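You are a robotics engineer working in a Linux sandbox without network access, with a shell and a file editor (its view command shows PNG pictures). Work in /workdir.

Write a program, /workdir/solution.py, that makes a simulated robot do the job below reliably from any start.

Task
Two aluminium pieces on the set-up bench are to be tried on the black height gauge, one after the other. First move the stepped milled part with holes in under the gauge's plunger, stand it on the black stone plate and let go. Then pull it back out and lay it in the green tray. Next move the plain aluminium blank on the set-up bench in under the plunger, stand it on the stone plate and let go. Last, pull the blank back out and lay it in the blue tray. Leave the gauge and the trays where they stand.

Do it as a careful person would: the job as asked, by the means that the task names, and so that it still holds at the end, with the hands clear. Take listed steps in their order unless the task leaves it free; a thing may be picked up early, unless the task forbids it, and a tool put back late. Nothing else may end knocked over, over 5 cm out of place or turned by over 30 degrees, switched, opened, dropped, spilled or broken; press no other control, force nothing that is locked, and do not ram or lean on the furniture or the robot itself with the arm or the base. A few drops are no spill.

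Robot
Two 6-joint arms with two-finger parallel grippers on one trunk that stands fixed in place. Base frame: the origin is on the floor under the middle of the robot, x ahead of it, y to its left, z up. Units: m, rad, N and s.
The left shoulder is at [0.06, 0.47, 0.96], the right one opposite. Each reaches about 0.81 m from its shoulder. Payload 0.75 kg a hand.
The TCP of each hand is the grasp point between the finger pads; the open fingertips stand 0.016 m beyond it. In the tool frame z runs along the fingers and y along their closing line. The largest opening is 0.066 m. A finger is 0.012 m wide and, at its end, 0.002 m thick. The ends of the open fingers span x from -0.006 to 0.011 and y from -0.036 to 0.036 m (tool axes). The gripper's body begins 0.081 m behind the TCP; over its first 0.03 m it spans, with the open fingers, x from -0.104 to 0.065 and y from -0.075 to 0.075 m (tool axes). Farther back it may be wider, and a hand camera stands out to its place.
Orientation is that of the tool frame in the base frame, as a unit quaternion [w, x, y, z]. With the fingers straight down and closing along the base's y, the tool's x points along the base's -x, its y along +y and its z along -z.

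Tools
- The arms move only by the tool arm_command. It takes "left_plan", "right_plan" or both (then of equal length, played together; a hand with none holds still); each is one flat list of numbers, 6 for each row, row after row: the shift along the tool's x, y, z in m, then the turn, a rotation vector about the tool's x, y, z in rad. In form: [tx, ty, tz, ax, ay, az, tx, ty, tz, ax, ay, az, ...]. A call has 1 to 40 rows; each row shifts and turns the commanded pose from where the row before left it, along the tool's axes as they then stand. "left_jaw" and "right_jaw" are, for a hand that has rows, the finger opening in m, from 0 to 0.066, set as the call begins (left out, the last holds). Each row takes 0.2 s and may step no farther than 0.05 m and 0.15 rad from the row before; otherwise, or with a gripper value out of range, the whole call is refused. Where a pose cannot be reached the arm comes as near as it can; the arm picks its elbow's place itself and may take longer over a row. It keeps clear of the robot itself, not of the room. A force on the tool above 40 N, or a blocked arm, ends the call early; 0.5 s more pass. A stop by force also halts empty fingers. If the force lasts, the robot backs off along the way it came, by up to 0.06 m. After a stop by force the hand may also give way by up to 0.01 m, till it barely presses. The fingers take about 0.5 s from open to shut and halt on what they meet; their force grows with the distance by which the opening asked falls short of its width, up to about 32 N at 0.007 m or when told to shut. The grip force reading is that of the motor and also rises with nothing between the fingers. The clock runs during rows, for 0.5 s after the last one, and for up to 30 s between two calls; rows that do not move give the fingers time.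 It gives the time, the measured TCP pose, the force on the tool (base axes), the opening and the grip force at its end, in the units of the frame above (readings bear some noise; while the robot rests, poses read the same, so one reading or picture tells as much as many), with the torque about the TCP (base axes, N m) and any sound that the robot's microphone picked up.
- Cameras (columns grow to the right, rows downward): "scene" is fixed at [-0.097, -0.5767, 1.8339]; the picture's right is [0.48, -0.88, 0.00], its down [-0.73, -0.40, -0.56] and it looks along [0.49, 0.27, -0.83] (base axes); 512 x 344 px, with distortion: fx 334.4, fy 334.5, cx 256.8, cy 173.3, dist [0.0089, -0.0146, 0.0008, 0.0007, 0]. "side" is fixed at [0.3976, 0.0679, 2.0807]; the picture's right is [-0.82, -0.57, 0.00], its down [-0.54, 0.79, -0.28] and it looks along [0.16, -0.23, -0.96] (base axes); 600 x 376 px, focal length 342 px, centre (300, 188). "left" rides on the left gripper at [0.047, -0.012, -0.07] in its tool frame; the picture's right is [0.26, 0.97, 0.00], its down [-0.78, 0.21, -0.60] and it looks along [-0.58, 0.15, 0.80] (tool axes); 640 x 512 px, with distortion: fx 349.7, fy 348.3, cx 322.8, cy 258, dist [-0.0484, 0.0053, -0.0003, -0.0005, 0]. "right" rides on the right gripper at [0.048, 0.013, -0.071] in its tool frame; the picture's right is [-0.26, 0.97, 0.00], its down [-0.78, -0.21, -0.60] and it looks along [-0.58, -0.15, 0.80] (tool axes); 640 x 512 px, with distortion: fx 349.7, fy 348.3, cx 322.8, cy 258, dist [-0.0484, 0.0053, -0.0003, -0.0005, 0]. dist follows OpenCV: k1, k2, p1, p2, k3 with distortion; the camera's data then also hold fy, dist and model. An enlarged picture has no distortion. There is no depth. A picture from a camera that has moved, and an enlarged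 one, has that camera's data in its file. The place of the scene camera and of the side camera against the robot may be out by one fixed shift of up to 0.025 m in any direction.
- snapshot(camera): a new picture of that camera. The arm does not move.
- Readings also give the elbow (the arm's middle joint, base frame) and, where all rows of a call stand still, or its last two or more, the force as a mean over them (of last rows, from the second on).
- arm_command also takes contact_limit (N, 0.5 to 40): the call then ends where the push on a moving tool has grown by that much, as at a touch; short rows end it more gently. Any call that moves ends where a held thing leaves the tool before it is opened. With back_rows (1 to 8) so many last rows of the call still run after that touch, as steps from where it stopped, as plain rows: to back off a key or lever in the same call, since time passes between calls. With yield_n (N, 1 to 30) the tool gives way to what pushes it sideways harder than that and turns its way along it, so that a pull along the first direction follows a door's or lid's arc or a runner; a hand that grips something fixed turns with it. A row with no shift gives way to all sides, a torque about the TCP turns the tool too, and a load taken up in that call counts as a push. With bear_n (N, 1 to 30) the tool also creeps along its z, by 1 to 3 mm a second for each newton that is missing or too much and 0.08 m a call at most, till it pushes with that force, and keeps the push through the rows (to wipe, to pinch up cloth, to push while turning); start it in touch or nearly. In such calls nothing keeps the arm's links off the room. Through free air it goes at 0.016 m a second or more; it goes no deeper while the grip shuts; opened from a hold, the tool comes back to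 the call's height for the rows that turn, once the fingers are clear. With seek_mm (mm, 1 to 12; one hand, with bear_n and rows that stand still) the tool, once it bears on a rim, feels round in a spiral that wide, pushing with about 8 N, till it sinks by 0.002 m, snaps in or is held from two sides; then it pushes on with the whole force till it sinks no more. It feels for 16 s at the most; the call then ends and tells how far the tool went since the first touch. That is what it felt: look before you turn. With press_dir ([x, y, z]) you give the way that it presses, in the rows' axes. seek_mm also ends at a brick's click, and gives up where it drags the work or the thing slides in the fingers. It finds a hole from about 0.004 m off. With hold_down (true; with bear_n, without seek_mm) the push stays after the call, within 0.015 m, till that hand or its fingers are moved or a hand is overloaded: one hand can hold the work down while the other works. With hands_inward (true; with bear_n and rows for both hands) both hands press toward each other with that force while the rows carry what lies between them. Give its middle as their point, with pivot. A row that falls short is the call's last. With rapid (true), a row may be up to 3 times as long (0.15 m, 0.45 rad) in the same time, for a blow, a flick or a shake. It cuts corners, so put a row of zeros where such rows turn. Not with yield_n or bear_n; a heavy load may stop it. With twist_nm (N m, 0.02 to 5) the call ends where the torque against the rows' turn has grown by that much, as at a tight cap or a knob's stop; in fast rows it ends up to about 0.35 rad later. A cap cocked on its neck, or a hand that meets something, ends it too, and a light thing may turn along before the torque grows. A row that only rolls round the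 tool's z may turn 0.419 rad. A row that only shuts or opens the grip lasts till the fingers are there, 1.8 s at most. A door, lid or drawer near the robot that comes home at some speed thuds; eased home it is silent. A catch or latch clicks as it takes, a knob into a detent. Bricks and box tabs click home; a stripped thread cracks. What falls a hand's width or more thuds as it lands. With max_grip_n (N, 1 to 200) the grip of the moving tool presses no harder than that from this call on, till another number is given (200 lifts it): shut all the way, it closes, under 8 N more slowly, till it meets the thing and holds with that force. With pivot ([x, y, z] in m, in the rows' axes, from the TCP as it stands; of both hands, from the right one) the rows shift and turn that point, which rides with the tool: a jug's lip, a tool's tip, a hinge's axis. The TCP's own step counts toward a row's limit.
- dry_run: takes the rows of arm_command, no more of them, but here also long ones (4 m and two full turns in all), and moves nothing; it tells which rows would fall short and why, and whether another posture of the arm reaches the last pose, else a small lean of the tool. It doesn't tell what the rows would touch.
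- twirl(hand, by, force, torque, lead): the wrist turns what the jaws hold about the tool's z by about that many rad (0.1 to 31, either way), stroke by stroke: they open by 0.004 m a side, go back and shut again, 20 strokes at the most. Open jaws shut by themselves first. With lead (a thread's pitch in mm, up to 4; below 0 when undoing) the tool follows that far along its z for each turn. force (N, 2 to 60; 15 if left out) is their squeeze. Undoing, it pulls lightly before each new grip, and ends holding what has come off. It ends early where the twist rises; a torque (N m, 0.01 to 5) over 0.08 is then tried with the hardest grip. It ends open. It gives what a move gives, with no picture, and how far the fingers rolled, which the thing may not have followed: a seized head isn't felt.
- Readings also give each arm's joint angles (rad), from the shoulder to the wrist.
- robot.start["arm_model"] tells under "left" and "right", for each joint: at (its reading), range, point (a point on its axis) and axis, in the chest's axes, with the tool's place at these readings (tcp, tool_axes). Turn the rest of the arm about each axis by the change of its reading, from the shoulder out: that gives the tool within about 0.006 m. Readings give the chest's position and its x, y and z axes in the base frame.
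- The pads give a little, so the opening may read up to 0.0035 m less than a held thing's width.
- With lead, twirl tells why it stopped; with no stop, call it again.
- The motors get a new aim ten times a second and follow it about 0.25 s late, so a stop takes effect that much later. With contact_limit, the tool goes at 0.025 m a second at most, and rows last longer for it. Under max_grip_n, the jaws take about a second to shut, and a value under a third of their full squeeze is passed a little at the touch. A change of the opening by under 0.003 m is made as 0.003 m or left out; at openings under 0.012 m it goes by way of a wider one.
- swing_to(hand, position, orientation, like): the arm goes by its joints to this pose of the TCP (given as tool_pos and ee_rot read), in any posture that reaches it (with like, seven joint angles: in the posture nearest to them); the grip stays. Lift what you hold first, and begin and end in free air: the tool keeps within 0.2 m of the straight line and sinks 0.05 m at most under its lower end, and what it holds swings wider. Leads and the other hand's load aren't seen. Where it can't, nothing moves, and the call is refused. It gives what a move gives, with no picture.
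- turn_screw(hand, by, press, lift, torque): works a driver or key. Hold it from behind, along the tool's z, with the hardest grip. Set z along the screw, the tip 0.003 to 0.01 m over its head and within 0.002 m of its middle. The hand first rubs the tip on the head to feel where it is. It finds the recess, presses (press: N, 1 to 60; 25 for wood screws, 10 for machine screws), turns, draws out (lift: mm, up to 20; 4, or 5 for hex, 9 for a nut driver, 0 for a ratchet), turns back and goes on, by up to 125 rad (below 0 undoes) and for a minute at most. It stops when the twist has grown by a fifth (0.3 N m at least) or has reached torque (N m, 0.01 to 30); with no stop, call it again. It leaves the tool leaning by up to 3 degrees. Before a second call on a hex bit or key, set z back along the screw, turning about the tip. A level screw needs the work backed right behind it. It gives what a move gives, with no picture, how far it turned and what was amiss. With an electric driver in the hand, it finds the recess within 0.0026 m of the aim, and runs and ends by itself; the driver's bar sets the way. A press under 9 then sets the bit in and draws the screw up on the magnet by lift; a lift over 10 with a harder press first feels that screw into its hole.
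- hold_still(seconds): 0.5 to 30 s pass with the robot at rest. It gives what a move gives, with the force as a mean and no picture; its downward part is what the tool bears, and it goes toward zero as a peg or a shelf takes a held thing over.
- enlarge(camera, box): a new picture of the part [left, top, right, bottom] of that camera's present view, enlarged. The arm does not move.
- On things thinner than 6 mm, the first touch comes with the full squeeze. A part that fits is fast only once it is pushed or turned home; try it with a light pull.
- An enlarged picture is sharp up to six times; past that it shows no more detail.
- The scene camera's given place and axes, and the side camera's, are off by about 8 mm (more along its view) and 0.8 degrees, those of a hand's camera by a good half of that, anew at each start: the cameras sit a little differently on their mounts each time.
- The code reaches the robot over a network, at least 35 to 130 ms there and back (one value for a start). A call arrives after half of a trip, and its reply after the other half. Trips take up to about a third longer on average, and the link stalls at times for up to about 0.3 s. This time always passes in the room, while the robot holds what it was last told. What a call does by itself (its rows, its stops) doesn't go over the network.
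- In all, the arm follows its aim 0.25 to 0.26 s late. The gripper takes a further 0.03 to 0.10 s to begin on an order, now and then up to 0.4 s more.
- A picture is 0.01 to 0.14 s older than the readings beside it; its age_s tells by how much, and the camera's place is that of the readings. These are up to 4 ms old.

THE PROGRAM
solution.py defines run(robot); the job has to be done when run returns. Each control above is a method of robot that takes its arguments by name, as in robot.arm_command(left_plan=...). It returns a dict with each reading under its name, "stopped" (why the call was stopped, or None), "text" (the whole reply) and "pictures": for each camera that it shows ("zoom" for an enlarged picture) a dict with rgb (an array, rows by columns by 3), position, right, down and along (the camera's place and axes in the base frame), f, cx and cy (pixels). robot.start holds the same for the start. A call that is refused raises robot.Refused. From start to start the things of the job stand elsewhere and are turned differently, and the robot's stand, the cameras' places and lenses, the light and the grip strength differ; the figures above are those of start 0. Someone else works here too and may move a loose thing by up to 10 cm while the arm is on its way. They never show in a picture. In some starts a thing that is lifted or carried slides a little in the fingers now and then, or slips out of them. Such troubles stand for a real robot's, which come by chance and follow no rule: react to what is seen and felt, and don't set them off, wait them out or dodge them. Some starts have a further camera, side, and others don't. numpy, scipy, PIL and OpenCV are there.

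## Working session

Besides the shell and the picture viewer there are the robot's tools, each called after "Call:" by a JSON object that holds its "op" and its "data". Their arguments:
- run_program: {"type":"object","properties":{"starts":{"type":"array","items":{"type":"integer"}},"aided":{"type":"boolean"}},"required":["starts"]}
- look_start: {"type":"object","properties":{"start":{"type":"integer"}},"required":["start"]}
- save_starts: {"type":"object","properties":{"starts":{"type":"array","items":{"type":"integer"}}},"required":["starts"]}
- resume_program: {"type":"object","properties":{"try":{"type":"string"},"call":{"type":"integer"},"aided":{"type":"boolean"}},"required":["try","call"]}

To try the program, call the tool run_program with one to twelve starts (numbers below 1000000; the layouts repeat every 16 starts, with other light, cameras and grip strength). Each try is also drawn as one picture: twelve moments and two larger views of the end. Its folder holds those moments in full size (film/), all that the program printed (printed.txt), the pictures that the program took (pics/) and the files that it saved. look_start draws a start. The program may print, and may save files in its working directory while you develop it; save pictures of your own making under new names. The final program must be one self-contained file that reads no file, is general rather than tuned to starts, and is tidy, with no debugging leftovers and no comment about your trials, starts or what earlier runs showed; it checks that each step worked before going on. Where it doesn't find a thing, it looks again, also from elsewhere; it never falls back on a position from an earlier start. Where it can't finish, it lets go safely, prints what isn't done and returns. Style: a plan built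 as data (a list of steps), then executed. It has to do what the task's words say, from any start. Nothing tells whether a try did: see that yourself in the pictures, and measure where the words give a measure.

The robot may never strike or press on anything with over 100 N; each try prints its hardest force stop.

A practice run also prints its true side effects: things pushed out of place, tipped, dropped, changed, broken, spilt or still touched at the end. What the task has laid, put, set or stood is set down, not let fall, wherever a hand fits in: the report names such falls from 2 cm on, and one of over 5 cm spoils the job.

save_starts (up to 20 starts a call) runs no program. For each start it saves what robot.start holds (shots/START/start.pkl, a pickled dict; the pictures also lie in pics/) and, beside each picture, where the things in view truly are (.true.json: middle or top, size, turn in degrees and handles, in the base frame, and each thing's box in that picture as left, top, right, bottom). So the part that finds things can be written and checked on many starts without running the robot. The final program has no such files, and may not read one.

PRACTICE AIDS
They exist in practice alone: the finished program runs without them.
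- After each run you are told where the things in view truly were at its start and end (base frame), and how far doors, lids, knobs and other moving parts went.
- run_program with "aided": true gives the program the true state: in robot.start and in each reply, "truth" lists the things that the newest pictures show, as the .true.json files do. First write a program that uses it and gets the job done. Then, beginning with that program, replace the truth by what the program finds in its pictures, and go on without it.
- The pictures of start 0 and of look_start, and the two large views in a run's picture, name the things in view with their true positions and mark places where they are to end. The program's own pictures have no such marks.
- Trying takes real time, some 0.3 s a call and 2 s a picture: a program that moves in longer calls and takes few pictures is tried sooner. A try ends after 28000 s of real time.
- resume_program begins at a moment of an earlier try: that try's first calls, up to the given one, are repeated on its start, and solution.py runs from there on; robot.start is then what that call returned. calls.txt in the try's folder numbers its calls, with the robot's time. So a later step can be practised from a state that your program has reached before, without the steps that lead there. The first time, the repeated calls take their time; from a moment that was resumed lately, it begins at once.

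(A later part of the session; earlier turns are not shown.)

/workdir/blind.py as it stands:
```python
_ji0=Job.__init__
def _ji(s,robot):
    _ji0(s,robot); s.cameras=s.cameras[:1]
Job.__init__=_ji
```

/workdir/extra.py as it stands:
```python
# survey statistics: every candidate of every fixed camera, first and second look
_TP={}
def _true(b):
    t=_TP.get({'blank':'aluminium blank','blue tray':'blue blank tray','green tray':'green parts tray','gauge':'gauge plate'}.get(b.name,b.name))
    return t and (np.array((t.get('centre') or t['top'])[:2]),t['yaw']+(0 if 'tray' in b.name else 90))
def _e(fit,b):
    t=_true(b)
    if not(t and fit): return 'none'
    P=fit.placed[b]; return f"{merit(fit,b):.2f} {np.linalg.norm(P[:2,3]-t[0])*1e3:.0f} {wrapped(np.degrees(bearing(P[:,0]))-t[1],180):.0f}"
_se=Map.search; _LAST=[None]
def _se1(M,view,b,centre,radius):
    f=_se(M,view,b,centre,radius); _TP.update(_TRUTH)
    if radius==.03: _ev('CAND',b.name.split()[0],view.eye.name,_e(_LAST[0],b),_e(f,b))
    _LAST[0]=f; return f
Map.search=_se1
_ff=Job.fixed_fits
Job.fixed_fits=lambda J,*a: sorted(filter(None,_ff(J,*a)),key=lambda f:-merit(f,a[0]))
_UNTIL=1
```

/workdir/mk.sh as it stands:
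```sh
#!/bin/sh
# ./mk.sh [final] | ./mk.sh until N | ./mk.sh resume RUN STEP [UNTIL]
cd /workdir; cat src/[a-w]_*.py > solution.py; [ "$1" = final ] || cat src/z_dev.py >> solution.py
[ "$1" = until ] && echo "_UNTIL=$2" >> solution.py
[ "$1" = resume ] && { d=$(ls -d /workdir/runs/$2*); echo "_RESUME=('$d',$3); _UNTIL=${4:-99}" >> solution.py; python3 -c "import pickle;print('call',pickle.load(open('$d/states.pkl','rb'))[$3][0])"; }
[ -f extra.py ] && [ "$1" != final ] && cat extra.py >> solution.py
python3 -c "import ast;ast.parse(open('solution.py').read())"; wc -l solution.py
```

```bash
cd /workdir; sed -n 1,290p src/g_job.py
```

```text
# --------------------------------------------------------------------------
# The job
# --------------------------------------------------------------------------

PLATE_YAWS = span(-67.5, 105, 7.5) * DEGREE
TIPPING_COST = 15.0  # tipping a piece in under the plunger is for where the left hand cannot lift that
STRIP = np.column_stack(combinations(0.64, span(-0.8, 0.6, 0.2), BENCH))  # tiles of the bench within reach


class Job:
    """The steps of the job. Each says whether a look has shown it to be done."""

    def __init__(self, robot):
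        self.gauge = Gauge()
        self.things = {thing.name: thing for thing in (
            Tray("blue tray", 2), self.gauge, Tray("green tray", 1), milled_part(), blank())}
        self.map = Map(list(self.things.values()))
        self.cameras = [FixedCamera(robot, name, self.map) for name in ("scene", "side")
                        if name in robot.start["pictures"]]
        self.arms = self.right, self.left = [Arm(robot, side, self.map) for side in ("right", "left")]
        self.acquainted = set()

    # Steps

    def get_ready(self):
        """Swing each arm ahead by its waist alone, which takes it out of any doorway, and bring it to rest."""
        for arm in self.arms:
            for joints in (arm.joints * (0, 1, 1, 1, 1, 1), resting(arm)):
                arm.follow(joints[None], 0.04, learn=False)
            arm.anchor()
        return True

    def survey(self):
        pictures = {}
        for thing in self.things.values():
            if thing.pose is None:
                self.find(thing, pictures)
        return True

    def stand_on_plate(self, piece, tray):
        """Stand the piece before the plunger, turned so that it can be slid in and pulled out again."""
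        self.get_bearings(self.right)
        goals = self.plunger_goals(piece, tray)
        starts = self.gauge.pose @ upright((-0.05, -0.042, PLATE_TOP), PLATE_YAWS)
        costs = np.minimum([self.helped_entry(piece, start, goals).cost for start in starts], 60.0)
        if costs.min() > TIPPING_COST:
            costs = np.minimum(costs, [self.tipped_entry(piece, start, goals).cost for start in starts])
        self.carry(piece, lambda: self.plate_goals(piece, self.right, costs))
        return self.stands_on(piece, self.gauge)

    def slide_under(self, piece, tray):
        """Slide the piece in while the left hand holds the plunger up; where that cannot be done, tip it in."""
        def plan(entry):
            return entry(piece, piece.pose, self.plunger_goals(piece, tray))

        if self.is_under_plunger(piece):
            return True
        helped, tipped = plan(self.helped_entry).cost, plan(self.tipped_entry).cost
        if not self.stands_on(piece, self.gauge) or np.isinf(min(helped, tipped)):
            self.stand_on_plate(piece, tray)
            raise Setback(f"the {piece.name} had to be stood before the plunger again")
        if helped < tipped:
            self.lift_plunger()
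        arm = self.move(piece, lambda: plan(self.helped_entry if helped < tipped else self.tipped_entry)).arm
        self.let_go()
        self.look_at(arm or self.right, piece)
        return self.is_under_plunger(piece)

    def pull_out(self, piece, tray):
        """Slide the piece out, if possible toward the arm that is to carry it on."""
        def plan():
            motions = (self.best_motion(piece, piece.pose, self.plate_goals(piece, arm), False) for arm in arms)
            return next((motion for motion in motions if motion.cost < 25), Motion())

        arms = self.carrier(tray), self.other(self.carrier(tray))
        if not self.is_clear_of_plunger(piece):
            self.look_at(self.move(piece, plan).arm or arms[0], piece)
        return self.is_clear_of_plunger(piece)

    def lay(self, piece, tray):
        """Carry the piece to the tray; from where no one arm can do that, by way of the plate."""
        if not self.pull_out(piece, tray):
            return False
        self.look_at(self.carrier(tray), tray, 0.22)
        direct = self.best_motion(piece, piece.pose, self.tray_goals(piece, tray))
        if direct.arm is None and not self.stands_on(piece, self.gauge):
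            self.carry(piece, lambda: self.plate_goals(piece, self.carrier(tray)))
        self.carry(piece, lambda: self.tray_goals(piece, tray))
        self.look_at(self.carrier(tray), tray, 0.22)
        return self.stands_on(piece, tray)

    def stand_clear(self):
        for arm in self.arms:
            self.rest(arm)
        return True

    # Where the pieces are, and where they may go

    @staticmethod
    def stands_on(piece, stand):
        if isinstance(stand, Tray):
            return stand.margin(apply(piece.pose, piece.points)).min() > 0.0
        return stand.margin(piece.place) > 0.004

    def is_under_plunger(self, piece):
        x, y, _ = np.abs(piece.local(self.gauge.place))
        return x < piece.length / 2 - 0.005 and y < piece.width / 2 - 0.005

    def is_clear_of_plunger(self, piece):
        return piece.distance(self.gauge.place + UP * PLUNGER_TIP) > 0.008

    def nearest_arm(self, body):
        return min(self.arms, key=lambda arm: arm.distance(body.place))

    def other(self, arm):
        return self.left if arm is self.right else self.right

    def carrier(self, tray):
        """The arm that takes a piece from the gauge to the tray."""
        return self.nearest_arm(tray if self.left.distance(self.gauge.place) < 0.8 else self.gauge)

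    def plunger_goals(self, piece, tray):
        """Poses of the piece under the plunger, best if central and if it is easy to pull out again."""
        yaw, short = combinations(span(-60, 85, 5) * DEGREE, span(0.0, piece.length / 2 - 0.012, 0.006))
        goals = self.gauge.pose @ upright(UP * PLATE_TOP - short[:, None] * level(yaw), yaw)
        pulls = [holds(self.carrier(tray), piece, goal, False, [self.gauge])[1].min(initial=np.inf) for goal in goals]
        return least(goals[:, None], pulls + (short / 0.01) ** 2, len(goals))

    def plate_goals(self, piece, arm, yaw_costs=np.zeros(len(PLATE_YAWS))):
        """Poses on the plate that are clear of the plunger, toward the arm's side."""
        x, y, turns = combinations(span(-0.06, -0.02, 0.008), span(-0.05, 0.06, 0.008), range(len(PLATE_YAWS)))
        goals = self.gauge.pose @ upright(np.c_[x, y, np.full(len(x), PLATE_TOP)], PLATE_YAWS[turns])
        places = goals[:, :3, 3]
        beyond = arm.distance(places) - min(arm.distance(self.gauge.place) - 0.06, 0.71)
        costs = (np.maximum(0.028 - self.gauge.margin(places), 0) / 0.009) ** 2 + (beyond / 0.02) ** 2
        return free_goals(piece, goals, costs + yaw_costs[turns], self.map.placed(but=piece))

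    def tray_goals(self, piece, tray):
        x, y, yaws = combinations(span(-0.075, 0.075, 0.025), span(-0.066, 0.066, 0.022), span(0, 165, 15) * DEGREE)
        goals = tray.pose @ upright(np.c_[x, y, np.full(len(x), TRAY_FLOOR)], yaws)
        return free_goals(piece, goals, (x ** 2 + y ** 2) / 0.05 ** 2, self.map.placed(but=piece))

    def handy_goals(self, piece):
        """Poses close to where the piece is that point at a shoulder, at an easy distance from it."""
        arm = self.nearest_arm(piece)
        heading = bearing(piece.place - arm.chain.shoulder)
        out, swing = combinations(span(-0.03, 0.09, 0.03), span(-60, 60, 15) * DEGREE)
        places = piece.place + np.outer(out, level(heading))
        costs = (swing / (25 * DEGREE)) ** 2 + ((arm.distance(places) - 0.63) / 0.04) ** 2
        costs[self.map.floor(places) != self.map.floor(piece.place)] = np.inf
        return free_goals(piece, upright(places, heading + swing), costs, self.map.placed(but=piece))

    def righting_goals(self, piece):
        """Poses in the nearest tray, tipped on an edge: best those from which the piece comes to stand."""
        trays = [thing for thing in self.map.bodies if isinstance(thing, Tray)]
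        tray = min(trays, key=lambda tray: np.linalg.norm(tray.place - piece.place))
        angles = np.outer((1, -1), (0, 15, 30, 42, 90, 105, 138, 150, 165, 180)).ravel() * DEGREE
        attitudes = frame(np.vstack([turn(AHEAD, angles), turn(LEFT, angles)])) @ frame(position=-piece.middle)
        attitudes = shifted(attitudes, -np.outer(apply(attitudes, piece.points)[..., 2].min(1), UP))
        x, y, yaws = combinations((-0.045, 0.0, 0.045), (-0.04, 0.04), span(0, 165, 15) * DEGREE)
        spots = tray.pose @ upright(np.c_[x, y, np.full(len(x), TRAY_FLOOR)], yaws)
        goals = (spots[:, None] @ attitudes).reshape(-1, 4, 4)
        goals = np.concatenate([goals, goals @ upright(np.zeros(3), np.pi)])
        leans = piece.lean(goals) / DEGREE
        others = [body for body in self.map.placed(but=piece) if body is not tray]
        costs = np.where(leans < 45, (leans / 20) ** 2, 40 + leans / 5)
        return goals, costs + cramp(clearance(piece.points, shifted(goals, UP * 0.03), others), 0.03)

    def helped_entry(self, piece, pose, goals):
        """The right hand's best Motion in under the plunger, with the left hand holding that up."""
        hold = self.left.pose if self.left.held else plunger_hold(self.left, self.gauge, [self.gauge])
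        if hold is None:
            return Motion()
        return plan_motion(self.right, piece, pose, *goals, False, [self.gauge, hand_body("left", KNOB_WIDTH, hold)])

    def tipped_entry(self, piece, pose, goals):
        """The best Motion in under the plunger for one hand alone."""
        routes, costs = tipping_routes(piece, pose, *goals, self.gauge)
        arm = self.nearest_arm(self.gauge)
        return plan_motion(arm, piece, pose, routes, costs + TIPPING_COST, False, self.obstacles(arm, piece))

    def best_motion(self, piece, pose, goals, lifting=True):
        return best_of(plan_motion(arm, piece, pose, *goals, lifting, self.obstacles(arm, piece)) for arm in self.arms)

    # Looking

    def fixed_fits(self, body, tiles, pictures):
        """Seek the body on each tile with the fixed cameras; what looks like it is judged in a picture of its own."""
        for camera in self.cameras:
            for tile in tiles:
                key = camera, tile[1]
                if key not in pictures:
                    pictures[key] = camera.enlarged(tile, 0.2)
                fit = pictures[key] and self.map.search(camera.view(pictures[key]), body, tile, 0.14)
                if fit and merit(fit, body) > SEEN:
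                    picture = camera.enlarged(apply(fit.placed[body], body.middle), max(body.radius + 0.04, 0.15))
                    yield picture and self.map.search(camera.view(picture), body, fit.placed[body][:3, 3], 0.03)

    def hand_fits(self, body, tiles):
        """Seek the body on each tile with the hand that is nearer to it."""
        for tile in tiles:
            arm = min(self.arms, key=lambda arm: arm.distance(tile))
            joints = viewpoint(arm, tile, 0.25 + body.radius, self.obstacles(arm))
            if joints is not None:
                self.travel(arm, joints)
                yield self.map.search(arm.view(), body, tile, 0.16)

    def find(self, body, pictures=None):
        """Search the whole bench for a body, with the fixed cameras and, where they leave doubt, with the hands."""
        def tiles():
            guesses = [best.placed[body]] if best else [body.pose, *self.map.placed().values()]
            near = next((pose[:3, 3] for pose in guesses if pose is not None), STRIP.mean(0))
            return sorted(STRIP, key=lambda tile: np.linalg.norm(tile - near))

        def weigh(fits, enough):
            nonlocal best, score
            for fit in filter(None, fits):
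                if merit(fit, body) > score:
                    best, score = fit, merit(fit, body)
                if score > enough:
                    return

        self.stand_clear()
        self.map.misses[body] += [] if body.pose is None else [body.place]
        best, score = None, SEEN + 0.04
        weigh(self.fixed_fits(body, tiles(), {} if pictures is None else pictures), max(body.sure, CERTAIN))
        if score < SURE:
            weigh(self.hand_fits(body, tiles()), SURE)
        if best is None:
            self.map.misses[body].clear()
            raise Setback(f"the {body.name} is not to be found")
        self.map.adopt(best, body)
        if isinstance(body, Piece):
            self.map.loosen(body, body.doubt(0.015, 0.1))

    def find_fallen(self, piece):
        """Find a piece that may lie any way up near its place, by what all the cameras show of it together."""
        self.stand_clear()
        pictures = {camera: camera.enlarged(piece.place, 0.14) for camera in self.cameras}
        looks = [self.map.look(camera.view(picture), piece) for camera, picture in pictures.items() if picture]
        arm = self.nearest_arm(piece)
        for arm, distance in ((self.other(arm), 0.22), (arm, 0.22), (arm, 0.15)):
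            joints = viewpoint(arm, piece.place + UP * 0.02, distance, self.obstacles(arm))
            if joints is not None:
                self.get_bearings(arm)
                self.travel(arm, joints)
                looks.append(self.map.look(self.hand_view(arm), piece))
        if not (looks and self.map.search_fallen(looks, piece, 0.1)):
            self.find(piece)
        piece.fallen = False

    def hand_view(self, arm):
        view = arm.view()
        view.screens = {hand: hand.pose for hand in self.obstacles(arm) if hand not in self.map.bodies}
        return view

    def glance(self, arm):
        """Where a hand has brought a piece near the gauge, let the gauge show where that hand is."""
        if self.gauge.margin(arm.pose[:3, 3]) > -0.04:
            fit = self.map.fit(self.hand_view(arm), {self.gauge: self.gauge.pose})
            if fit.overall - fit.strain > SURE:
                self.map.learn(fit)

    def look_at(self, arm, body, distance=0.14):
        """Have the arm's camera see a body: close up, then from farther off, then where a search finds it."""
        self.get_bearings(arm)
        if isinstance(body, Piece):
            self.map.loosen(body, body.doubt(0.004, 0.03), keep=1.0)
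        for attempt in range(6):
            if attempt == 2 and isinstance(body, Piece):
                self.find_fallen(body)
                if body.is_tilted:
                    raise Setback(f"the {body.name} has fallen over")
            elif attempt in (2, 4):
                self.find(body)
            point = body.place + UP * (PLUNGER_TIP if body is self.gauge else 0.02)
            joints = viewpoint(arm, point, distance + 0.07 * (attempt % 2), self.obstacles(arm))
            if joints is None:
                raise Setback(f"the {body.name} is out of the {arm.side} hand's sight")
            self.travel(arm, joints)
            if self.map.sight(self.hand_view(arm), body, 0.12):
                return
        raise Setback(f"the {body.name} is not where it seemed to be")

    def get_bearings(self, arm):
        """Before an arm first goes near anything, it looks at the gauge to learn how far its readings are off."""
        if arm not in self.acquainted:
            self.acquainted.add(arm)
```

```bash
cd /workdir; sed -n 291,545p src/g_job.py; cat ev.py
```

```text
            self.look_at(arm, self.gauge, 0.25)
            self.look_at(arm, self.gauge, 0.16)

    # Moving

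    def obstacles(self, arm, but=None):
        """What an arm has to keep clear of. The other hand is at rest unless it holds something."""
        other = self.other(arm)
        return list(self.map.placed(but)) + [hand_body(other.side, other.gap, other.pose)] * bool(other.held)

    def rest(self, arm):
        if not arm.held and np.abs(arm.joints - resting(arm)).max() > 0.2:
            arm.follow(travelling_way(arm, resting(arm), self.obstacles(arm)), 0.04, learn=False)

    def travel(self, arm, joints):
        self.rest(self.other(arm))
        arm.follow(travelling_way(arm, joints, self.obstacles(arm)), 0.04, learn=False)

    def come_near(self, arm, pose, body, looks=0):
        """Bring the hand just short of a pose at the body, and say whether the body shows there, unmoved.

        The more looks from farther off have found it there, the less clearly it has to show.
        """
        before = body.pose
        self.travel(arm, arm.joints_for(backed(pose, STAND_OFF)))
        arm.reach(backed(pose, 0.048), 0.004)
        seen = self.map.sight(self.hand_view(arm), body, 0.05, SEEN - 0.06 * looks)
        if seen and separation(body.pose, before) < 0.008:
            return True
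        self.look_at(arm, body)
        return False

    @staticmethod
    def close_on(arm, pose, body, width, force):
        arm.reach(backed(pose, 0.035), 0.002)
        arm.reach(pose)
        hold = inverse(body.pose) @ arm.pose
        arm.held = Held(body, squared(hold) if isinstance(body, Piece) and not body.is_tilted else hold, width)
        arm.jaw(0.0, force)
        if abs(arm.gap - width) > 0.0065:
            raise Setback(f"the {arm.side} hand has not got the {body.name}")

    def move(self, piece, plan):
        """Look at the piece, grip it, carry out the Motion that plan() gives then, let go, and return that Motion."""
        self.look_at(plan().arm or self.nearest_arm(piece), piece)
        for looks in range(4):
            motion = plan()
            if motion.arm is None:
                return motion
            if self.come_near(motion.arm, piece.pose @ motion.hold, piece, looks):
                self.close_on(motion.arm, piece.pose @ motion.hold, piece, motion.width, 200.0)
                (self.lift_over if motion.lifting else self.slide)(motion.arm, motion.way)
                self.set_down(motion.arm)
                return motion
        raise Setback(f"the {piece.name} does not keep its place")

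    def slide(self, arm, way):
        """Slide the held piece along the way, with an early glance at the gauge. A stretched arm leans on it."""
        piece = arm.held.body
        way = [partway(arm.pose, way[0], 0.5), way[0]] if len(way) == 1 else way
        for i, pose in enumerate(way, 1):
            lifted = apply(pose @ inverse(arm.held.hold), piece.points)[:, 2].min() > piece.place[2] + 0.004
            stretched = min(arm.joints[2], arm.joints_for(pose)[2]) < 0.8
            arm.bias *= lifted == (arm.load > 0)
            arm.load = piece.mass if lifted else -0.3 if stretched else -0.1
            arm.line(pose, 0.008, learn=False)
            if i == 1:
                self.glance(arm)
            goal = pose if lifted else shifted(pose, UP * (arm.pose - pose)[2, 3])
            arm.settle(goal, 0.002, 3 if i == len(way) else 1)

    def lift_over(self, arm, way):
        route = carrying_way(arm, way[-1], self.obstacles(arm, arm.held.body))
        if route is None:
            raise Setback(f"there is no free way for the {arm.held.body.name}")
        arm.load = arm.held.body.mass
        arm.reach(arm.pose_at(route[0]), 0.003)
        for part in np.array_split(route[1:], len(route) // 7 + 1):
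            arm.follow(part, 0.016)
        self.glance(arm)
        arm.reach(shifted(way[-1], UP * 0.006), 0.0025)

    def carry(self, piece, goals):
        """Carry the piece to one of goals(); where that is hard or cannot be done, first to a handier pose."""
        def plan():
            nonlocal direct
            wanted = goals()
            direct = self.best_motion(piece, piece.pose, wanted)
            if direct.cost < wanted[1].min(initial=np.inf) + 6:
                return direct
            handy = self.handy_goals(piece)
            detour = best_of(self.best_motion(piece, piece.pose, handy, lifting) for lifting in (True, False))
            onward = self.best_motion(piece, detour.goal, wanted) if detour.arm else Motion()
            return direct if direct.cost < detour.cost + onward.cost + 3 * detours else detour

        direct = None
        for detours in range(5):
            motion = self.move(piece, plan)
            if motion.arm is None:
                self.nudge(piece)
                continue
            self.look_at(motion.arm, piece)
            if motion is direct:
                return
        raise Setback(f"the {piece.name} cannot be turned so that a hand can carry it")

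    def note_place(self, arm, doubt):
        """Put the held piece on the map, upright on what is under it, and say how high above that it is."""
        piece = arm.held.body
        pose = arm.pose @ inverse(arm.held.hold)
        middle = apply(pose, piece.middle)
        piece.fallen |= piece.is_tilted
        piece.pose = upright(np.r_[middle[:2], self.map.floor(middle)], bearing(pose[:, 0]))
        self.map.loosen(piece, piece.doubt(doubt, 14 * doubt), keep=1.0)
        return (apply(pose, piece.points)[:, 2].min() if piece.fallen else pose[2, 3]) - piece.place[2]

    def set_down(self, arm):
        """Lower the held piece onto what is under it, let go, and draw the hand back."""
        arm.line(shifted(arm.pose, -UP * (self.note_place(arm, 0.006) + 0.004)), 0.006, learn=False)
        self.release(arm)

    def put_by(self, arm):
        """Bring the held piece, upright, over the nearest level spot that has room for it, and set it down."""
        piece, steps = arm.held.body, span(-0.08, 0.08, 0.01)
        height = max(self.note_place(arm, 0.0), 0.0) + piece.place[2]
        places = piece.place + np.column_stack(combinations(steps, steps, 0.0))
        costs = np.linalg.norm(places - piece.place, axis=1) / 0.003
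        floors = self.map.floor(places[:, None] + level(span(0, 315, 45) * DEGREE) * 0.012)
        places[:, 2] = floors[:, 0]
        costs[(np.ptp(floors, axis=1) > 0) | (places[:, 2] > height)] = np.inf
        goals = free_goals(piece, upright(places, piece.yaw), costs, self.map.placed(but=piece))[0]
        if len(goals) and not piece.fallen:
            arm.line(shifted(goals[0, 0], UP * (height - goals[0, 0, 2, 3])) @ arm.held.hold, 0.008)
        self.set_down(arm)

    @staticmethod
    def release(arm):
        arm.jaw(OPEN)
        arm.held, arm.load, arm.bias = None, 0.0, np.zeros((2, 6))
        arm.line(backed(arm.pose, 0.03), 0.01)
        arm.line(backed(arm.pose, STAND_OFF - 0.03))

    def nudge(self, piece):
        """Push one end of a piece that lies across the arm's reach, with shut fingers, to turn it."""
        arm = self.nearest_arm(piece)
        push = plan_push(arm, piece, self.obstacles(arm, piece))
        if push is None:
            raise Setback(f"the {piece.name} is out of reach")
        if self.come_near(arm, piece.pose @ push[0], piece):
            arm.jaw(0.0, 10.0)
            for pose in piece.pose @ push:
                arm.reach(pose, 0.003)
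            arm.line(shifted(backed(arm.pose, 0.05), UP * 0.02))
            arm.jaw(OPEN)
            self.map.loosen(piece, piece.doubt(0.01, 0.3), keep=1.0)

    def lift_plunger(self):
        arm, gauge = self.left, self.gauge
        self.look_at(arm, gauge, 0.16)
        for looks in range(3):
            hold = plunger_hold(arm, gauge, self.obstacles(arm))
            if hold is None:
                raise Setback("the plunger is out of the left hand's reach")
            grip = inverse(gauge.pose) @ hold
            if self.come_near(arm, hold, gauge, looks):
                self.close_on(arm, gauge.pose @ grip, gauge, KNOB_WIDTH, 14.0)
                arm.line(shifted(arm.pose, UP * PLUNGER_RISE), 0.006)
                arm.settle(shifted(gauge.pose @ arm.held.hold, UP * PLUNGER_RISE), 0.003)
                return
        raise Setback("the gauge does not show clearly")

    def lower_plunger(self):
        """Ease the plunger down till it all but rests, on a piece if one is under it, and let go."""
        arm = self.left
        tops = [PLATE_TOP + body.height for body in self.map.placed()
                if isinstance(body, Piece) and self.is_under_plunger(body)]
        rise = max(tops + [PLUNGER_TIP]) - PLUNGER_TIP + 0.003
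        arm.line(shifted(self.gauge.pose @ arm.held.hold, UP * rise), 0.005, learn=False)
        self.release(arm)

    def let_go(self):
        """Set down whatever the hands still hold."""
        for arm in self.arms:
            if arm.held and arm.held.body is self.gauge:
                self.lower_plunger()
            elif arm.held and abs(arm.gap - arm.held.width) < 0.0065:
                self.put_by(arm)
            elif arm.held:
                self.note_place(arm, 0.02)
                arm.held.body.fallen = True
                self.release(arm)
        return True

    def set_right(self, piece):
        """Find where a fallen piece has come to rest; unless it stands, turn it upright, if need be in stages."""
        def plan():
            goals = self.righting_goals(piece)
            return best_of(plan_righting(arm, piece, *goals, self.obstacles(arm, piece)) for arm in self.arms)

        for _ in range(4):
            if piece.fallen:
                self.find_fallen(piece)
            if not piece.is_tilted:
                return True
            if self.move(piece, plan).arm is None:
                raise Setback(f"there is no way to grip the fallen {piece.name}")
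        return False

    def recover(self):
        """Put in order what a setback has left behind."""
        return self.let_go() and all(self.set_right(body) for body in self.map.placed() if isinstance(body, Piece))


Step = namedtuple("Step", "words action things")

PLAN = [
    Step("bring the arms to rest", Job.get_ready, ()),
    Step("find the gauge, the trays and the pieces", Job.survey, ()),
    Step("stand the milled part on the stone plate", Job.stand_on_plate, ("milled part", "green tray")),
    Step("move the milled part in under the plunger and let go", Job.slide_under, ("milled part", "green tray")),
    Step("pull the milled part back out", Job.pull_out, ("milled part", "green tray")),
    Step("lay the milled part in the green tray", Job.lay, ("milled part", "green tray")),
    Step("stand the blank on the stone plate", Job.stand_on_plate, ("blank", "blue tray")),
    Step("move the blank in under the plunger and let go", Job.slide_under, ("blank", "blue tray")),
    Step("pull the blank back out", Job.pull_out, ("blank", "blue tray")),
    Step("lay the blank in the blue tray", Job.lay, ("blank", "blue tray")),
    Step("take the hands clear", Job.stand_clear, ()),
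]
TRIES = 5


def attempt(action, *arguments):
    """Run an action, and say whether it worked."""
    try:
        return action(*arguments)
    except Setback as setback:
        print("Setback:", setback)
        return False


def run(robot):
    job = Job(robot)
    for number, step in enumerate(PLAN):
        things = [job.things[name] for name in step.things]
        if any(attempt(job.recover) and attempt(step.action, job, *things) for _ in range(TRIES)):
            print("Done:", step.words)
        else:
            any(attempt(job.let_go) for _ in range(TRIES))
            attempt(job.stand_clear)
            print("Not done:", "; ".join(left.words for left in PLAN[number:-1]))
            return
# ev.py RUNPREFIX : anomalies of each run
import sys,glob,re,numpy as np
for d in sorted(glob.glob(f'runs/{sys.argv[1]}*')):
    L=open(d+'/ev.txt').read().split('\n'); out=[]; plan=None; t=open(d+'/calls.txt').read().split('\n')[-2].split()
    for l in L:
        n=l.split(']')[0][1:]; b=l[len(n)+3:].strip(); m=re.search(r'est (-?\d+),(-?\d+);(-?\d+) true (-?\d+),(-?\d+);(-?\d+)',b)
        if b.startswith('PLAN'): plan=b[5:]
        elif b.startswith('jaw'):
            if plan and float(b.split()[-1])>20: out.append(f'[{n}]{plan[0]} {plan[7:] if plan[0]=="m" else plan[6:]}'); plan=None
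        elif b.startswith(('see','found')):
            q=re.search(r'q(\S+)',b); bad='FAIL' in b or float(q[1])<.56
            if m:
                e=np.array(m.groups(),int); far=np.hypot(*e[:2])>120; bad|=np.hypot(*(e[:2]-e[3:5]))>(20 if b[0]=='f' else 12 if far else 4) or abs((e[2]-e[5]+90)%180-90)>5
            if bad: out.append(f'[{n}]{b}')
        elif b.startswith('settle'):
            e=np.array(b.split()[4].split(','),int)
            if np.linalg.norm(e)>4.5: out.append(f'[{n}]{b}')
        elif b.startswith('glance'):
            m=re.search(r'true (-?\d+),(-?\d+);.*est (-?\d+),(-?\d+)',b)
            if m:
                e=np.array(m.groups(),int)
                if np.hypot(*e[:2])<90 and (np.hypot(*(e[:2]-e[2:]))>6): out.append(f'[{n}]{b}')
        elif b.startswith('Done'): out.append('OK:'+b.split()[1]) if b.split()[1] in('move','lay','take') else 0
        elif b.startswith('STOP'): out.append(f'[{n}]STOP '+re.sub(r'.*hand\): |; the comm.*?\{','',b)[:70]+b[-8:])
        elif 'held up' not in b and b: out.append(f'[{n}]{b[:150]}')
    print('==',d[5:],'layout',int(d.split('start')[1])%16,t[0],'calls',t[1],'s'); print('  '+' | '.join(out))
```

```bash
cd /workdir; cp blind.py extra.py; ./mk.sh; cat src/z_dev.py | head -120; ls runs | tail -5
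```

```text
1943 solution.py


import pickle as _pk, traceback as _tb
_EV=[]; _CALLS=[]; _TRUTH={}
def _ev(*a): _EV.append(f'[{len(_CALLS)}] '+' '.join(map(str,a)))
def _f(v,k=1e3): return ','.join(f'{x*k:.0f}' for x in np.ravel(v))
def _tr(r):
    for t in reversed(r.get('truth') or []): _TRUTH[t['name']]=t
class _Rec:
    def __init__(s,r): s.r=r; s.start=r.start; s.Refused=r.Refused; _tr(r.start)
    def __getattr__(s,n):
        def call(**k):
            r=getattr(s.r,n)(**k); _CALLS.append((n,k,r)); _tr(r)
            if r.get('stopped') or any('reach' in x for x in r): _ev('STOP',str(r.get('stopped'))[:110],{x:r[x] for x in r if 'reach' in x},[r[s+'_joint angles'][3] for s in('right','left') if s+'_plan' in k or k.get('hand')==s])
            if 'sound' in r: _ev('SOUND',r['sound'])
            return r
        return call
def _wrap(cls,name,after):
    old=cls.__dict__[name]; static=isinstance(old,staticmethod); old=getattr(cls,name)
    def new(*a,**k):
        n=len(_CALLS); r=old(*a,**k); after(r,n,*a,**k); return r
    setattr(cls,name,staticmethod(new) if static else new)
def _rel(body,M):
    t=_TRUTH.get({'blank':'aluminium blank'}.get(body.name,body.name)); g=_TRUTH.get('gauge plate')
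    if not(t and g and 'centre' in t and M.bodies[1].pose is not None): return ''
    return f"true {_f(np.array(t['centre'][:2])-g['top'][:2])};{wrapped(t['yaw']+90,180):.0f} z{t['foot_top_z'][0]:.3f} tilt{t.get('tilt')}"
def _est(b,M): return f"est {_f((apply(b.pose,UP*getattr(b,'height',0)/2)-M.bodies[1].place)[:2])};{np.degrees(wrapped(b.yaw,np.pi)):.0f}"+(f' TILT{tilt_of(b.pose)/DEGREE:.0f}' if b.is_tilted else '') if M.bodies[1].pose is not None else ''
_sight=Map.sight; _FITS=[]
_wrap(Map,'learn',lambda r,n,M,fit:_FITS.append(fit))
def _s(M,view,body,radius,*x):
    a=view.eye; rel=inverse(body.pose)@a.pose; _FITS.clear(); ok=_sight(M,view,body,radius,*x)
    _ev('  see',a.side[0],body.name[:6],f'q{_FITS[-1].quality[body]:.2f}' if ok else 'FAIL','jump',_f((inverse(body.pose)@a.pose)[:3,3]-rel[:3,3]),_est(body,M) if isinstance(body,Piece) else '',_rel(body,M),'plunger %s'%_TRUTH['gauge plunger']['now'] if _TRUTH.get('gauge plunger',{}).get('now') else ''); return ok
Map.sight=_s
_wrap(Job,'find',lambda r,n,J,b,p=None:_ev('found',b.name,f'q{_FITS[-1].quality[b]:.2f}',_FITS[-1].view.eye.__dict__.get('name','hand'),_est(b,J.map),_rel(b,J.map)))
_wrap(Arm,'settle',lambda r,n,a,pose,tolerance=0,tries=0:_ev('    settle',a.side[0],len(_CALLS)-n,'err',_f(difference(a.pose,pose)[:3]),'bend %.2f pitch %.2f'%(a.joints[2],a.joints[4]),'F',_f(_CALLS[-1][2].get(a.side+'_wrist_force',[]),1)))
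_wrap(Arm,'jaw',lambda r,n,a,o,f=0:_ev('   jaw',a.side[0],_f(a.gap),_CALLS[-1][2][a.side+'_gripper_force']))
def _desc(m,J):
    dip=lambda P: np.degrees(np.arcsin(-P[2,2])); g=m.goal[:3,3]; ref=min([J.gauge,J.things['green tray'],J.things['blue tray']],key=lambda b:np.linalg.norm(b.place-g))
    return f"{'W' if len(m.way)>1 else 'C' if m.lifting else 'S'}{m.arm.side[0]} c{m.cost:.0f} d{dip(m.hold):.0f}/{dip(m.way[-1]):.0f} h{np.degrees(wrapped(bearing(m.hold[:,2]),np.pi)):.0f} b{np.hypot(*(m.hold@PAD)[:2,3])*1e3:.0f} {ref.name[:2]}({_f((g-ref.place)[:2])};{np.degrees(wrapped(bearing(m.goal[:,0]),np.pi)):.0f})"+(f' w{m.width*1e3:.0f} to tilt {tilt_of(m.goal)/DEGREE:.0f}' if J.things['blank'].is_tilted or J.things['milled part'].is_tilted else '')
_mv=Job.move
def _m(J,piece,plan):
    last=[None]
    def p():
        m=plan(); d=_desc(m,J) if m.arm else 'none'
        _ev('PLAN',piece.name[:6],d); return m
    return _mv(J,piece,p)
Job.move=_m
_gl=Job.glance
def _g(J,a):
    p=a.pose; _FITS.clear(); _gl(J,a); _ev('  glance',f'q{_FITS[-1].overall:.2f} jump '+_f((a.pose-p)[:3,3]) if _FITS else 'none',_rel(a.held.body,J.map),'est',_f((a.pose@inverse(a.held.hold))[:3,3]-J.gauge.place))
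Job.glance=_g
_wrap(Job,'nudge',lambda r,n,J,p:_ev('NUDGED'))
_print=print
def print(*a):
    _ev(*a)
    if a[0]!='Done:': _print(*a)
_STATES={}; _CASES=[]; _RESUME=None; _UNTIL=99
import io as _io
def _dump(o):
    class P(_pk.Pickler):
        def persistent_id(s,x):
            if type(x).__name__=='_Rec': return 'robot'
            if isinstance(x,type) and globals().get(x.__name__) is x and x.__module__==Job.__module__: return x.__name__
    f=_io.BytesIO(); P(f).dump(o); return f.getvalue()
def _load(b,robot):
    class U(_pk.Unpickler):
        def persistent_load(s,x): return robot if x=='robot' else globals()[x]
    return U(_io.BytesIO(b)).load()
_hv=Job.hand_view
def _h(J,arm):
    v=_hv(J,arm); M=J.map; pl=M.placed()
    _CASES.append(dict(call=len(_CALLS),side=arm.side,pose=v.pose,mount=arm.mount,gap=arm.gap,joints=arm.joints,errors=arm.errors,prior=M.prior(v,pl)[1],placed={b.name:p for b,p in pl.items()},
        held=arm.held and (arm.held.body.name,arm.held.hold),screens=[(b.name,p) for b,p in v.screens.items()])); return v
Job.hand_view=_h
_s0=Map.sight
def _s1(M,view,body,radius,*x):
    ok=_s0(M,view,body,radius,*x)
    if _CASES: _CASES[-1].update(body=body.name,radius=radius,ok=ok,after=(view.eye.pose@view.eye.mount,body.pose))
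    return ok
Map.sight=_s1
_sf=Map.search_fallen; _FALLS=[]; _CHEAT=False
def _sf1(M,looks,piece,radius):
    t=_TRUTH.get({'blank':'aluminium blank'}.get(piece.name,piece.name)); old=Map.tumbled; centre=t and np.array(t['centre'])-_TRUTH['gauge plate']['top']+UP*.04+M.bodies[1].place
    _FALLS.append(dict(call=len(_CALLS),name=piece.name,guess=piece.pose,placed={b.name:p for b,p in M.placed().items()},t=t,centre=centre,
        looks=[({k:x for k,x in v.__dict__.items() if k not in('eye','screens')},v.eye.__dict__.get('name',v.eye.__dict__.get('side')),pr,cam) for v,pr,cam in looks]))
    _pk.dump(_FALLS,open('falls.pkl','wb'))
    if _CHEAT:
        a,b=combinations(span(0,355,5)*DEGREE,span(0,175,5)*DEGREE)
        Map.tumbled=lambda *x: frame(turn(UP,a)@turn(AHEAD,t['tilt']*DEGREE)@turn(UP,b),centre)@frame(position=-UP*piece.height/2)
    ok=_sf(M,looks,piece,radius); Map.tumbled=old; _ev('FALLEN',ok,len(looks),_est(piece,M),_rel(piece,M)); return ok
Map.search_fallen=_sf1
def _step(i,step):
    def act(J,*a):
        if i>_UNTIL: raise SystemExit
        if i not in _STATES: _STATES[i]=(len(_CALLS),_dump(J))
        return step.action(J,*a)
    return step._replace(action=act)
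PLAN[:]=[_step(i,s) for i,s in enumerate(PLAN)]
_run=run
def run(robot):
    global Job
    try:
        rec=_Rec(robot)
        if _RESUME:
            n,b=_pk.load(open(_RESUME[0]+'/states.pkl','rb'))[_RESUME[1]]; J=_load(b,rec); _CALLS.extend([('old',{},{})]*n); del PLAN[:_RESUME[1]]
            for b,new in zip(J.map.bodies,(Tray("blue tray",2),Gauge(),Tray("green tray",1),milled_part(),blank())): b.__dict__.update({**new.__dict__,'pose':b.pose})
            Job.__new__=staticmethod(lambda c,r:J); Job.__init__=lambda s,r:None
        _run(rec)
    except SystemExit: pass
    except Exception: _ev(_tb.format_exc()); _print(_tb.format_exc()[-600:])
    finally:
        if type(robot).__name__!='Replay':
            open('ev.txt','w').write('\n'.join(_EV)+'\n'); _pk.dump((robot.start,_CALLS),open('calls.pkl','wb')); _pk.dump(_STATES,open('states.pkl','wb')); _pk.dump(_CASES,open('cases.pkl','wb'))
036_start67
036_start68
036_start69
036_start70
036_start72
```

Call:
{"op": "run_program", "data": {"starts": [72,84,86,91], "aided": true}}

```text
start 72: the program ran to its end; ended at 938 s after 311 calls; force stops 0; side effects: none; picture: runs/037_start72/film.png
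truly, at the start (base frame, m): milled part middle [0.638, -0.2, 0.873], turned -180.0 degrees; gauge plate top [0.648, 0.075, 0.89], turned -90.0 degrees; green parts tray top [0.64, 0.417, 0.854], turned 104.0 degrees; aluminium blank middle [0.636, -0.46, 0.87], turned 66.0 degrees; blue blank tray top [0.668, -0.15, 0.854], turned -90.0 degrees; start button middle [-0.025, -0.648, 1.105], slid to -0.0 (shut 0.0, open 0.004); vise clamp switch middle [-0.042, -0.641, 1.19], turned to -45.0 degrees (shut -45.0, open 45.0); main switch middle [-0.042, -0.641, 1.285], turned to 45.0 degrees (shut -45.0, open 45.0); stop button middle [-0.095, -0.648, 1.105], slid to -0.0 (shut 0.0, open 0.004); emergency stop button middle [-0.095, -0.628, 1.02], slid to 0.0 (shut 0.0, open 0.008); gauge plunger middle [0.648, 0.075, 1.081], slid to -0.0 (shut 0.0, open 0.07); work light switch middle [-0.148, -0.641, 1.19], turned to 45.0 degrees (shut -45.0, open 45.0); reset button middle [-0.165, -0.648, 1.105], slid to -0.0 (shut 0.0, open 0.004); height gauge middle [0.648, 0.11, 0.995], turned -90.0 degrees
truly, at the end (base frame, m): milled part middle [0.639, 0.42, 0.873], turned -152.0 degrees; gauge plate top [0.646, 0.076, 0.89], turned -90.0 degrees; green parts tray top [0.64, 0.417, 0.854], turned 104.0 degrees; aluminium blank middle [0.69, -0.15, 0.874], turned 87.0 degrees; blue blank tray top [0.668, -0.15, 0.854], turned -90.0 degrees; green parts tray middle [0.64, 0.417, 0.861], turned 104.0 degrees; start button middle [-0.025, -0.648, 1.105], slid to -0.0 (shut 0.0, open 0.004); vise clamp switch middle [-0.042, -0.641, 1.19], turned to -45.0 degrees (shut -45.0, open 45.0)
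truly, parts that move: start button slides from 0 (shut) to 4 (open) mm: -0 at the start, -0 to -0 on the way, -0 at the end; vise clamp switch turns from -45 (shut) to 45 (open) degrees: -45 at the start, -45 to -45 on the way, -45 at the end; main switch turns from -45 (shut) to 45 (open) degrees: 45 at the start, 45 to 45 on the way, 45 at the end; stop button slides from 0 (shut) to 4 (open) mm: -0 at the start, -0 to -0 on the way, -0 at the end; emergency stop button slides from 0 (shut) to 8 (open) mm: 0 at the start, 0 to 0 on the way, 0 at the end; gauge plunger slides from 0 (shut) to 70 (open) mm: -0 at the start, -0 to 32 on the way, -0 at the end; work light switch turns from -45 (shut) to 45 (open) degrees: 45 at the start, 45 to 45 on the way, 45 at the end; reset button slides from 0 (shut) to 4 (open) mm: -0 at the start, -0 to -0 on the way, -0 at the end
Setback: the right arm was held up: stopped in row 8 (right hand): the held thing left the tool; the commanded pose is now the measured one

start 84: the program ran to its end; ended at 927 s after 336 calls; force stops 3, the hardest at 40 N; side effects: none; picture: runs/037_start84/film.png
truly, at the start (base frame, m): milled part middle [0.61, -0.266, 0.873], turned 180.0 degrees; gauge plate top [0.62, 0.009, 0.89], turned -90.0 degrees; green parts tray top [0.604, 0.413, 0.854], turned -168.0 degrees; aluminium blank middle [0.577, -0.511, 0.87], turned -77.0 degrees; blue blank tray top [0.64, -0.216, 0.854], turned -90.0 degrees; start button middle [-0.025, -0.648, 1.105], slid to -0.0 (shut 0.0, open 0.004); gauge plunger middle [0.62, 0.009, 1.081], slid to -0.0 (shut 0.0, open 0.07); vise clamp switch middle [-0.042, -0.64, 1.19], turned to -45.0 degrees (shut -45.0, open 45.0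); height gauge middle [0.62, 0.044, 0.995], turned -90.0 degrees; stop button middle [-0.095, -0.648, 1.105], slid to -0.0 (shut 0.0, open 0.004); emergency stop button middle [-0.095, -0.628, 1.02], slid to 0.0 (shut 0.0, open 0.008); main switch middle [-0.042, -0.64, 1.285], turned to 45.0 degrees (shut -45.0, open 45.0)
truly, at the end (base frame, m): milled part middle [0.612, 0.417, 0.873], turned -153.0 degrees; gauge plate top [0.621, 0.008, 0.89], turned -90.0 degrees; green parts tray top [0.604, 0.413, 0.854], turned -168.0 degrees; aluminium blank middle [0.641, -0.217, 0.874], turned -30.0 degrees; blue blank tray top [0.64, -0.217, 0.854], turned -90.0 degrees; green parts tray middle [0.604, 0.413, 0.861], turned -168.0 degrees; start button middle [-0.025, -0.648, 1.105], slid to -0.0 (shut 0.0, open 0.004); vise clamp switch middle [-0.042, -0.64, 1.19], turned to -45.0 degrees (shut -45.0, open 45.0)
truly, parts that move: start button slides from 0 (shut) to 4 (open) mm: -0 at the start, -0 to -0 on the way, -0 at the end; gauge plunger slides from 0 (shut) to 70 (open) mm: -0 at the start, -0 to 23.9 on the way, -0 at the end; vise clamp switch turns from -45 (shut) to 45 (open) degrees: -45 at the start, -45 to -45 on the way, -45 at the end; stop button slides from 0 (shut) to 4 (open) mm: -0 at the start, -0 to -0 on the way, -0 at the end; emergency stop button slides from 0 (shut) to 8 (open) mm: 0 at the start, 0 to 0 on the way, 0 at the end; main switch turns from -45 (shut) to 45 (open) degrees: 45 at the start, 45 to 45 on the way, 45 at the end; bench vise right jaw slides from 0 (shut) to 6 (open) mm: 0 at the start, 0 to 0 on the way, 0 at the end; bench vise lever turns from -35 (shut) to 35 (open) degrees: 35 at the start, 35 to 35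 on the way, 35 at the end
Setback: the left arm was held up: stopped in row 5 (left hand): the force on the tool passed its limit at 40 N (the readings are from after the stop); the commanded pose is now the measured one
Setback: the right arm was held up: stopped in row 8 (right hand): the held thing left the tool; the commanded pose is now the measured one

start 86: the program ran to its end; ended at 983 s after 323 calls; force stops 0; side effects: none; picture: runs/037_start86/film.png
truly, at the start (base frame, m): milled part middle [0.66, -0.198, 0.873], turned 180.0 degrees; gauge plate top [0.67, 0.077, 0.89], turned -90.0 degrees; green parts tray top [0.647, 0.454, 0.854], turned 175.0 degrees; aluminium blank middle [0.606, -0.421, 0.87], turned 2.0 degrees; blue blank tray top [0.69, -0.148, 0.854], turned -90.0 degrees; vise clamp switch middle [0.008, -0.591, 1.19], turned to -45.0 degrees (shut -45.0, open 45.0); main switch middle [0.008, -0.591, 1.285], turned to 45.0 degrees (shut -45.0, open 45.0); emergency stop button middle [-0.045, -0.578, 1.02], slid to 0.0 (shut 0.0, open 0.008); work light switch middle [-0.098, -0.59, 1.19], turned to 45.0 degrees (shut -45.0, open 45.0); reset button middle [-0.115, -0.598, 1.105], slid to -0.0 (shut 0.0, open 0.004); gauge plunger middle [0.67, 0.077, 1.081], slid to -0.0 (shut 0.0, open 0.07); height gauge middle [0.67, 0.112, 0.995], turned -90.0 degrees
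truly, at the end (base frame, m): milled part middle [0.652, 0.457, 0.873], turned 146.0 degrees; gauge plate top [0.672, 0.075, 0.89], turned -90.0 degrees; green parts tray top [0.647, 0.454, 0.854], turned 175.0 degrees; aluminium blank middle [0.716, -0.148, 0.874], turned -44.0 degrees; blue blank tray top [0.69, -0.148, 0.854], turned -90.0 degrees; start button middle [0.025, -0.598, 1.105], slid to -0.0 (shut 0.0, open 0.004); vise clamp switch middle [0.008, -0.591, 1.19], turned to -45.0 degrees (shut -45.0, open 45.0); green parts tray middle [0.647, 0.454, 0.861], turned 175.0 degrees; main switch middle [0.008, -0.591, 1.285], turned to 45.0 degrees (shut -45.0, open 45.0); emergency stop button middle [-0.045, -0.578, 1.02], slid to 0.0 (shut 0.0, open 0.008)
truly, parts that move: vise clamp switch turns from -45 (shut) to 45 (open) degrees: -45 at the start, -45 to -45 on the way, -45 at the end; main switch turns from -45 (shut) to 45 (open) degrees: 45 at the start, 45 to 45 on the way, 45 at the end; emergency stop button slides from 0 (shut) to 8 (open) mm: 0 at the start, 0 to 0 on the way, 0 at the end; work light switch turns from -45 (shut) to 45 (open) degrees: 45 at the start, 45 to 45 on the way, 45 at the end; reset button slides from 0 (shut) to 4 (open) mm: -0 at the start, -0 to -0 on the way, -0 at the end; gauge plunger slides from 0 (shut) to 70 (open) mm: -0 at the start, -0 to 30.8 on the way, -0 at the end; gauge data button slides from 0 (shut) to 2 (open) mm: -0 at the start, -0 to -0 on the way, -0 at the end; bench vise right jaw slides from 0 (shut) to 6 (open) mm: 0 at the start, 0 to 0 on the way, 0 at the end

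start 91: the program ran to its end; ended at 712 s after 254 calls; force stops 0; side effects: none; picture: runs/037_start91/film.png
truly, at the start (base frame, m): milled part middle [0.572, -0.3, 0.873], turned -180.0 degrees; gauge plate top [0.582, -0.025, 0.89], turned -90.0 degrees; green parts tray top [0.602, 0.27, 0.854], turned -90.0 degrees; aluminium blank middle [0.616, -0.469, 0.87], turned -10.0 degrees; blue blank tray top [0.602, -0.25, 0.854], turned -90.0 degrees; gauge plunger middle [0.582, -0.025, 1.081], slid to -0.0 (shut 0.0, open 0.07); height gauge middle [0.582, 0.01, 0.995], turned -90.0 degrees; blue blank tray middle [0.602, -0.25, 0.861], turned -90.0 degrees; green parts tray middle [0.602, 0.27, 0.861], turned -90.0 degrees
truly, at the end (base frame, m): milled part middle [0.595, 0.273, 0.873], turned -165.0 degrees; gauge plate top [0.582, -0.025, 0.89], turned -90.0 degrees; green parts tray top [0.602, 0.27, 0.854], turned -90.0 degrees; aluminium blank middle [0.604, -0.247, 0.874], turned -15.0 degrees; blue blank tray top [0.602, -0.25, 0.854], turned -90.0 degrees; green parts tray middle [0.602, 0.27, 0.861], turned -90.0 degrees; blue blank tray middle [0.602, -0.25, 0.861], turned -90.0 degrees
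truly, parts that move: gauge plunger slides from 0 (shut) to 70 (open) mm: -0 at the start, -0 to 39.6 on the way, -0 at the end; bench vise right jaw slides from 0 (shut) to 6 (open) mm: 0 at the start, 0 to 0 on the way, 0 at the end; gauge data button slides from 0 (shut) to 2 (open) mm: -0 at the start, -0 to -0 on the way, -0 at the end; bench vise left jaw slides from 0 (shut) to 6 (open) mm: 0 at the start, 0 to 0 on the way, 0 at the end; bench vise lever turns from -35 (shut) to 35 (open) degrees: 35 at the start, 35 to 35 on the way, 35 at the end
```

```bash
cd /workdir; python3 ev.py 037 | cut -c1-2500
```

```text
== 037_start72 layout 8 311 calls 937.6 s
  [58]m Cr c11 d30/30 h-8 b0 ga(-60,-50;60) | [99]m Sr c7 d16/16 h0 b22 ga(-5,-11;65) | OK:move | [126]m Sr c4 d21/21 h0 b22 ga(-52,22;68) | [151]m Cl c1 d45/45 h90 b0 gr(-0,0;-61) | OK:lay | [173]see r blank q0.51 jump 74,-84,-0 est 29,-516;73 true 54,-507;-21 z0.850 tilt0 | [182]b Cr c10 d30/25 h0 b0 ga(-60,-50;22) | [186]STOP the held thing left the tool} [1.48]} [1.48] | [201]FALLEN True 4 est 54,-492;-23 true 50,-490;-23 z0.850 tilt0 | [209]b Cr c9 d30/25 h0 b0 ga(-60,-50;22) | [247]b Sr c5 d16/16 h0 b22 ga(-5,-3;25) | OK:move | [275]b Sr c4 d16/16 h0 b16 ga(-52,-42;22) | [296]b Cr c3 d30/30 h7 b0 bl(22,0;0) | OK:lay | OK:take
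== 037_start84 layout 4 336 calls 926.5 s
  [35]m Cr c3 d35/35 h0 b0 ga(-44,-34;67) | [74]m Sr c3 d24/24 h0 b11 ga(-2,-6;70) | [85]STOP the force on the tool passed its limit at 40 N (the readings are from  [0.838] | [87]STOP the force on the tool passed its limit at 40 N (the readings are from  [0.841] | [89]STOP the force on the tool passed its limit at 40 N (the readings are from  [0.848] | OK:move | [111]m Sr c2 d28/29 h0 b22 ga(-52,30;68) | [136]m Cl c1 d45/45 h-90 b0 gr(0,0;-63) | OK:lay | [167]b Cr c2 d35/35 h0 b0 ga(-44,-42;61) | [205]b Sr c1 d31/31 h0 b5 ga(0,0;56) | OK:move | [236]b Sr c1 d31/31 h0 b5 ga(-44,-42;61) | [262]b Cr c0 d35/35 h0 b0 bl(0,0;60) | [265]STOP the held thing left the tool} [1.129] [1.129] | [280]FALLEN True 4 est 3,-113;63 TILT154 true 1,-113;65 z0.854 tilt24 | [288]b Cr c0 d-50/50 h-0 b0 bl(-40,-45;60) w50 to tilt 180 | [293]settle r 4 err 7,3,0 bend 0.84 pitch 0.84 F 15,6,-6 | [312]FALLEN True 4 est -16,-273;60 true -19,-270;59 z0.854 tilt0 | [322]b Cr c0 d50/50 h0 b0 bl(0,0;60) | OK:lay | OK:take
== 037_start86 layout 6 323 calls 982.7 s
  [38]m Cr c26 d30/25 h-15 b6 ga(-60,-50;60) | [78]m Sr c12 d16/16 h0 b22 ga(-11,-14;51) | [125]m Sr c14 d16/16 h0 b22 ga(-11,-14;51) | [127]glance none true 0,-24;48 z0.890 tilt1 est -5,-19,42 | OK:move | [157]m Sr c8 d18/19 h0 b22 ga(-52,21;53) | [159]glance none true -15,-8;50 z0.890 tilt0 est -21,-5,39 | [160]settle r 1 err 5,-6,-0 bend 0.36 pitch 0.29 F 19,9,-7 | [183]m Cl c1 d45/45 h90 b0 gr(0,0;56) | OK:lay | [212]b Cr c24 d30/25 h-7 b5 ga(-59,-51;53) | [250]b Sr c11 d16/16 h0 b33 ga(-7,-10;56) | OK:move | [283]b Sr c13 d18/19 h0 b33 ga(-59,-51;68) | [287]settle r 1 err 4,-5,0 bend 0.63 pitch 0.49 F 14,8,-3 | [306]b Cr c9 d25/30 h-15 b6 bl(22,0;46) | OK:lay | OK:take
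== 037_start91 layout 11 254 calls 711.5 s
  [22]found milled part q0.75 hand est -7,-297;90 true -10,-275;-90 z0.854 tilt0 | [39]m Cr c2 d45/45 h0 b0 ga(-45,-33;74) | [76]m Sr c2 d36/36 h0 b16 ga(0,-0;75) | OK:move | [105]m Sr c2 d38/38 h0 b22 ga(-52,22;68) | [127]m Cl c1 d45/45 h90 b0 gr(-0,0;-75) | OK:lay | [157]b Cr c1 d35/35 h0 b0 ga(-44,-34;90) | [195]b Sr c1 d33/33 h0 b6 ga(0,-0;75) | OK:move | [220]b Sr c1 d33/33 h0 b11 ga(-44,-34;90) | [239]b Cr c0 d35/35 h0 b0 bl(0,0;75) | OK:lay | OK:take
```

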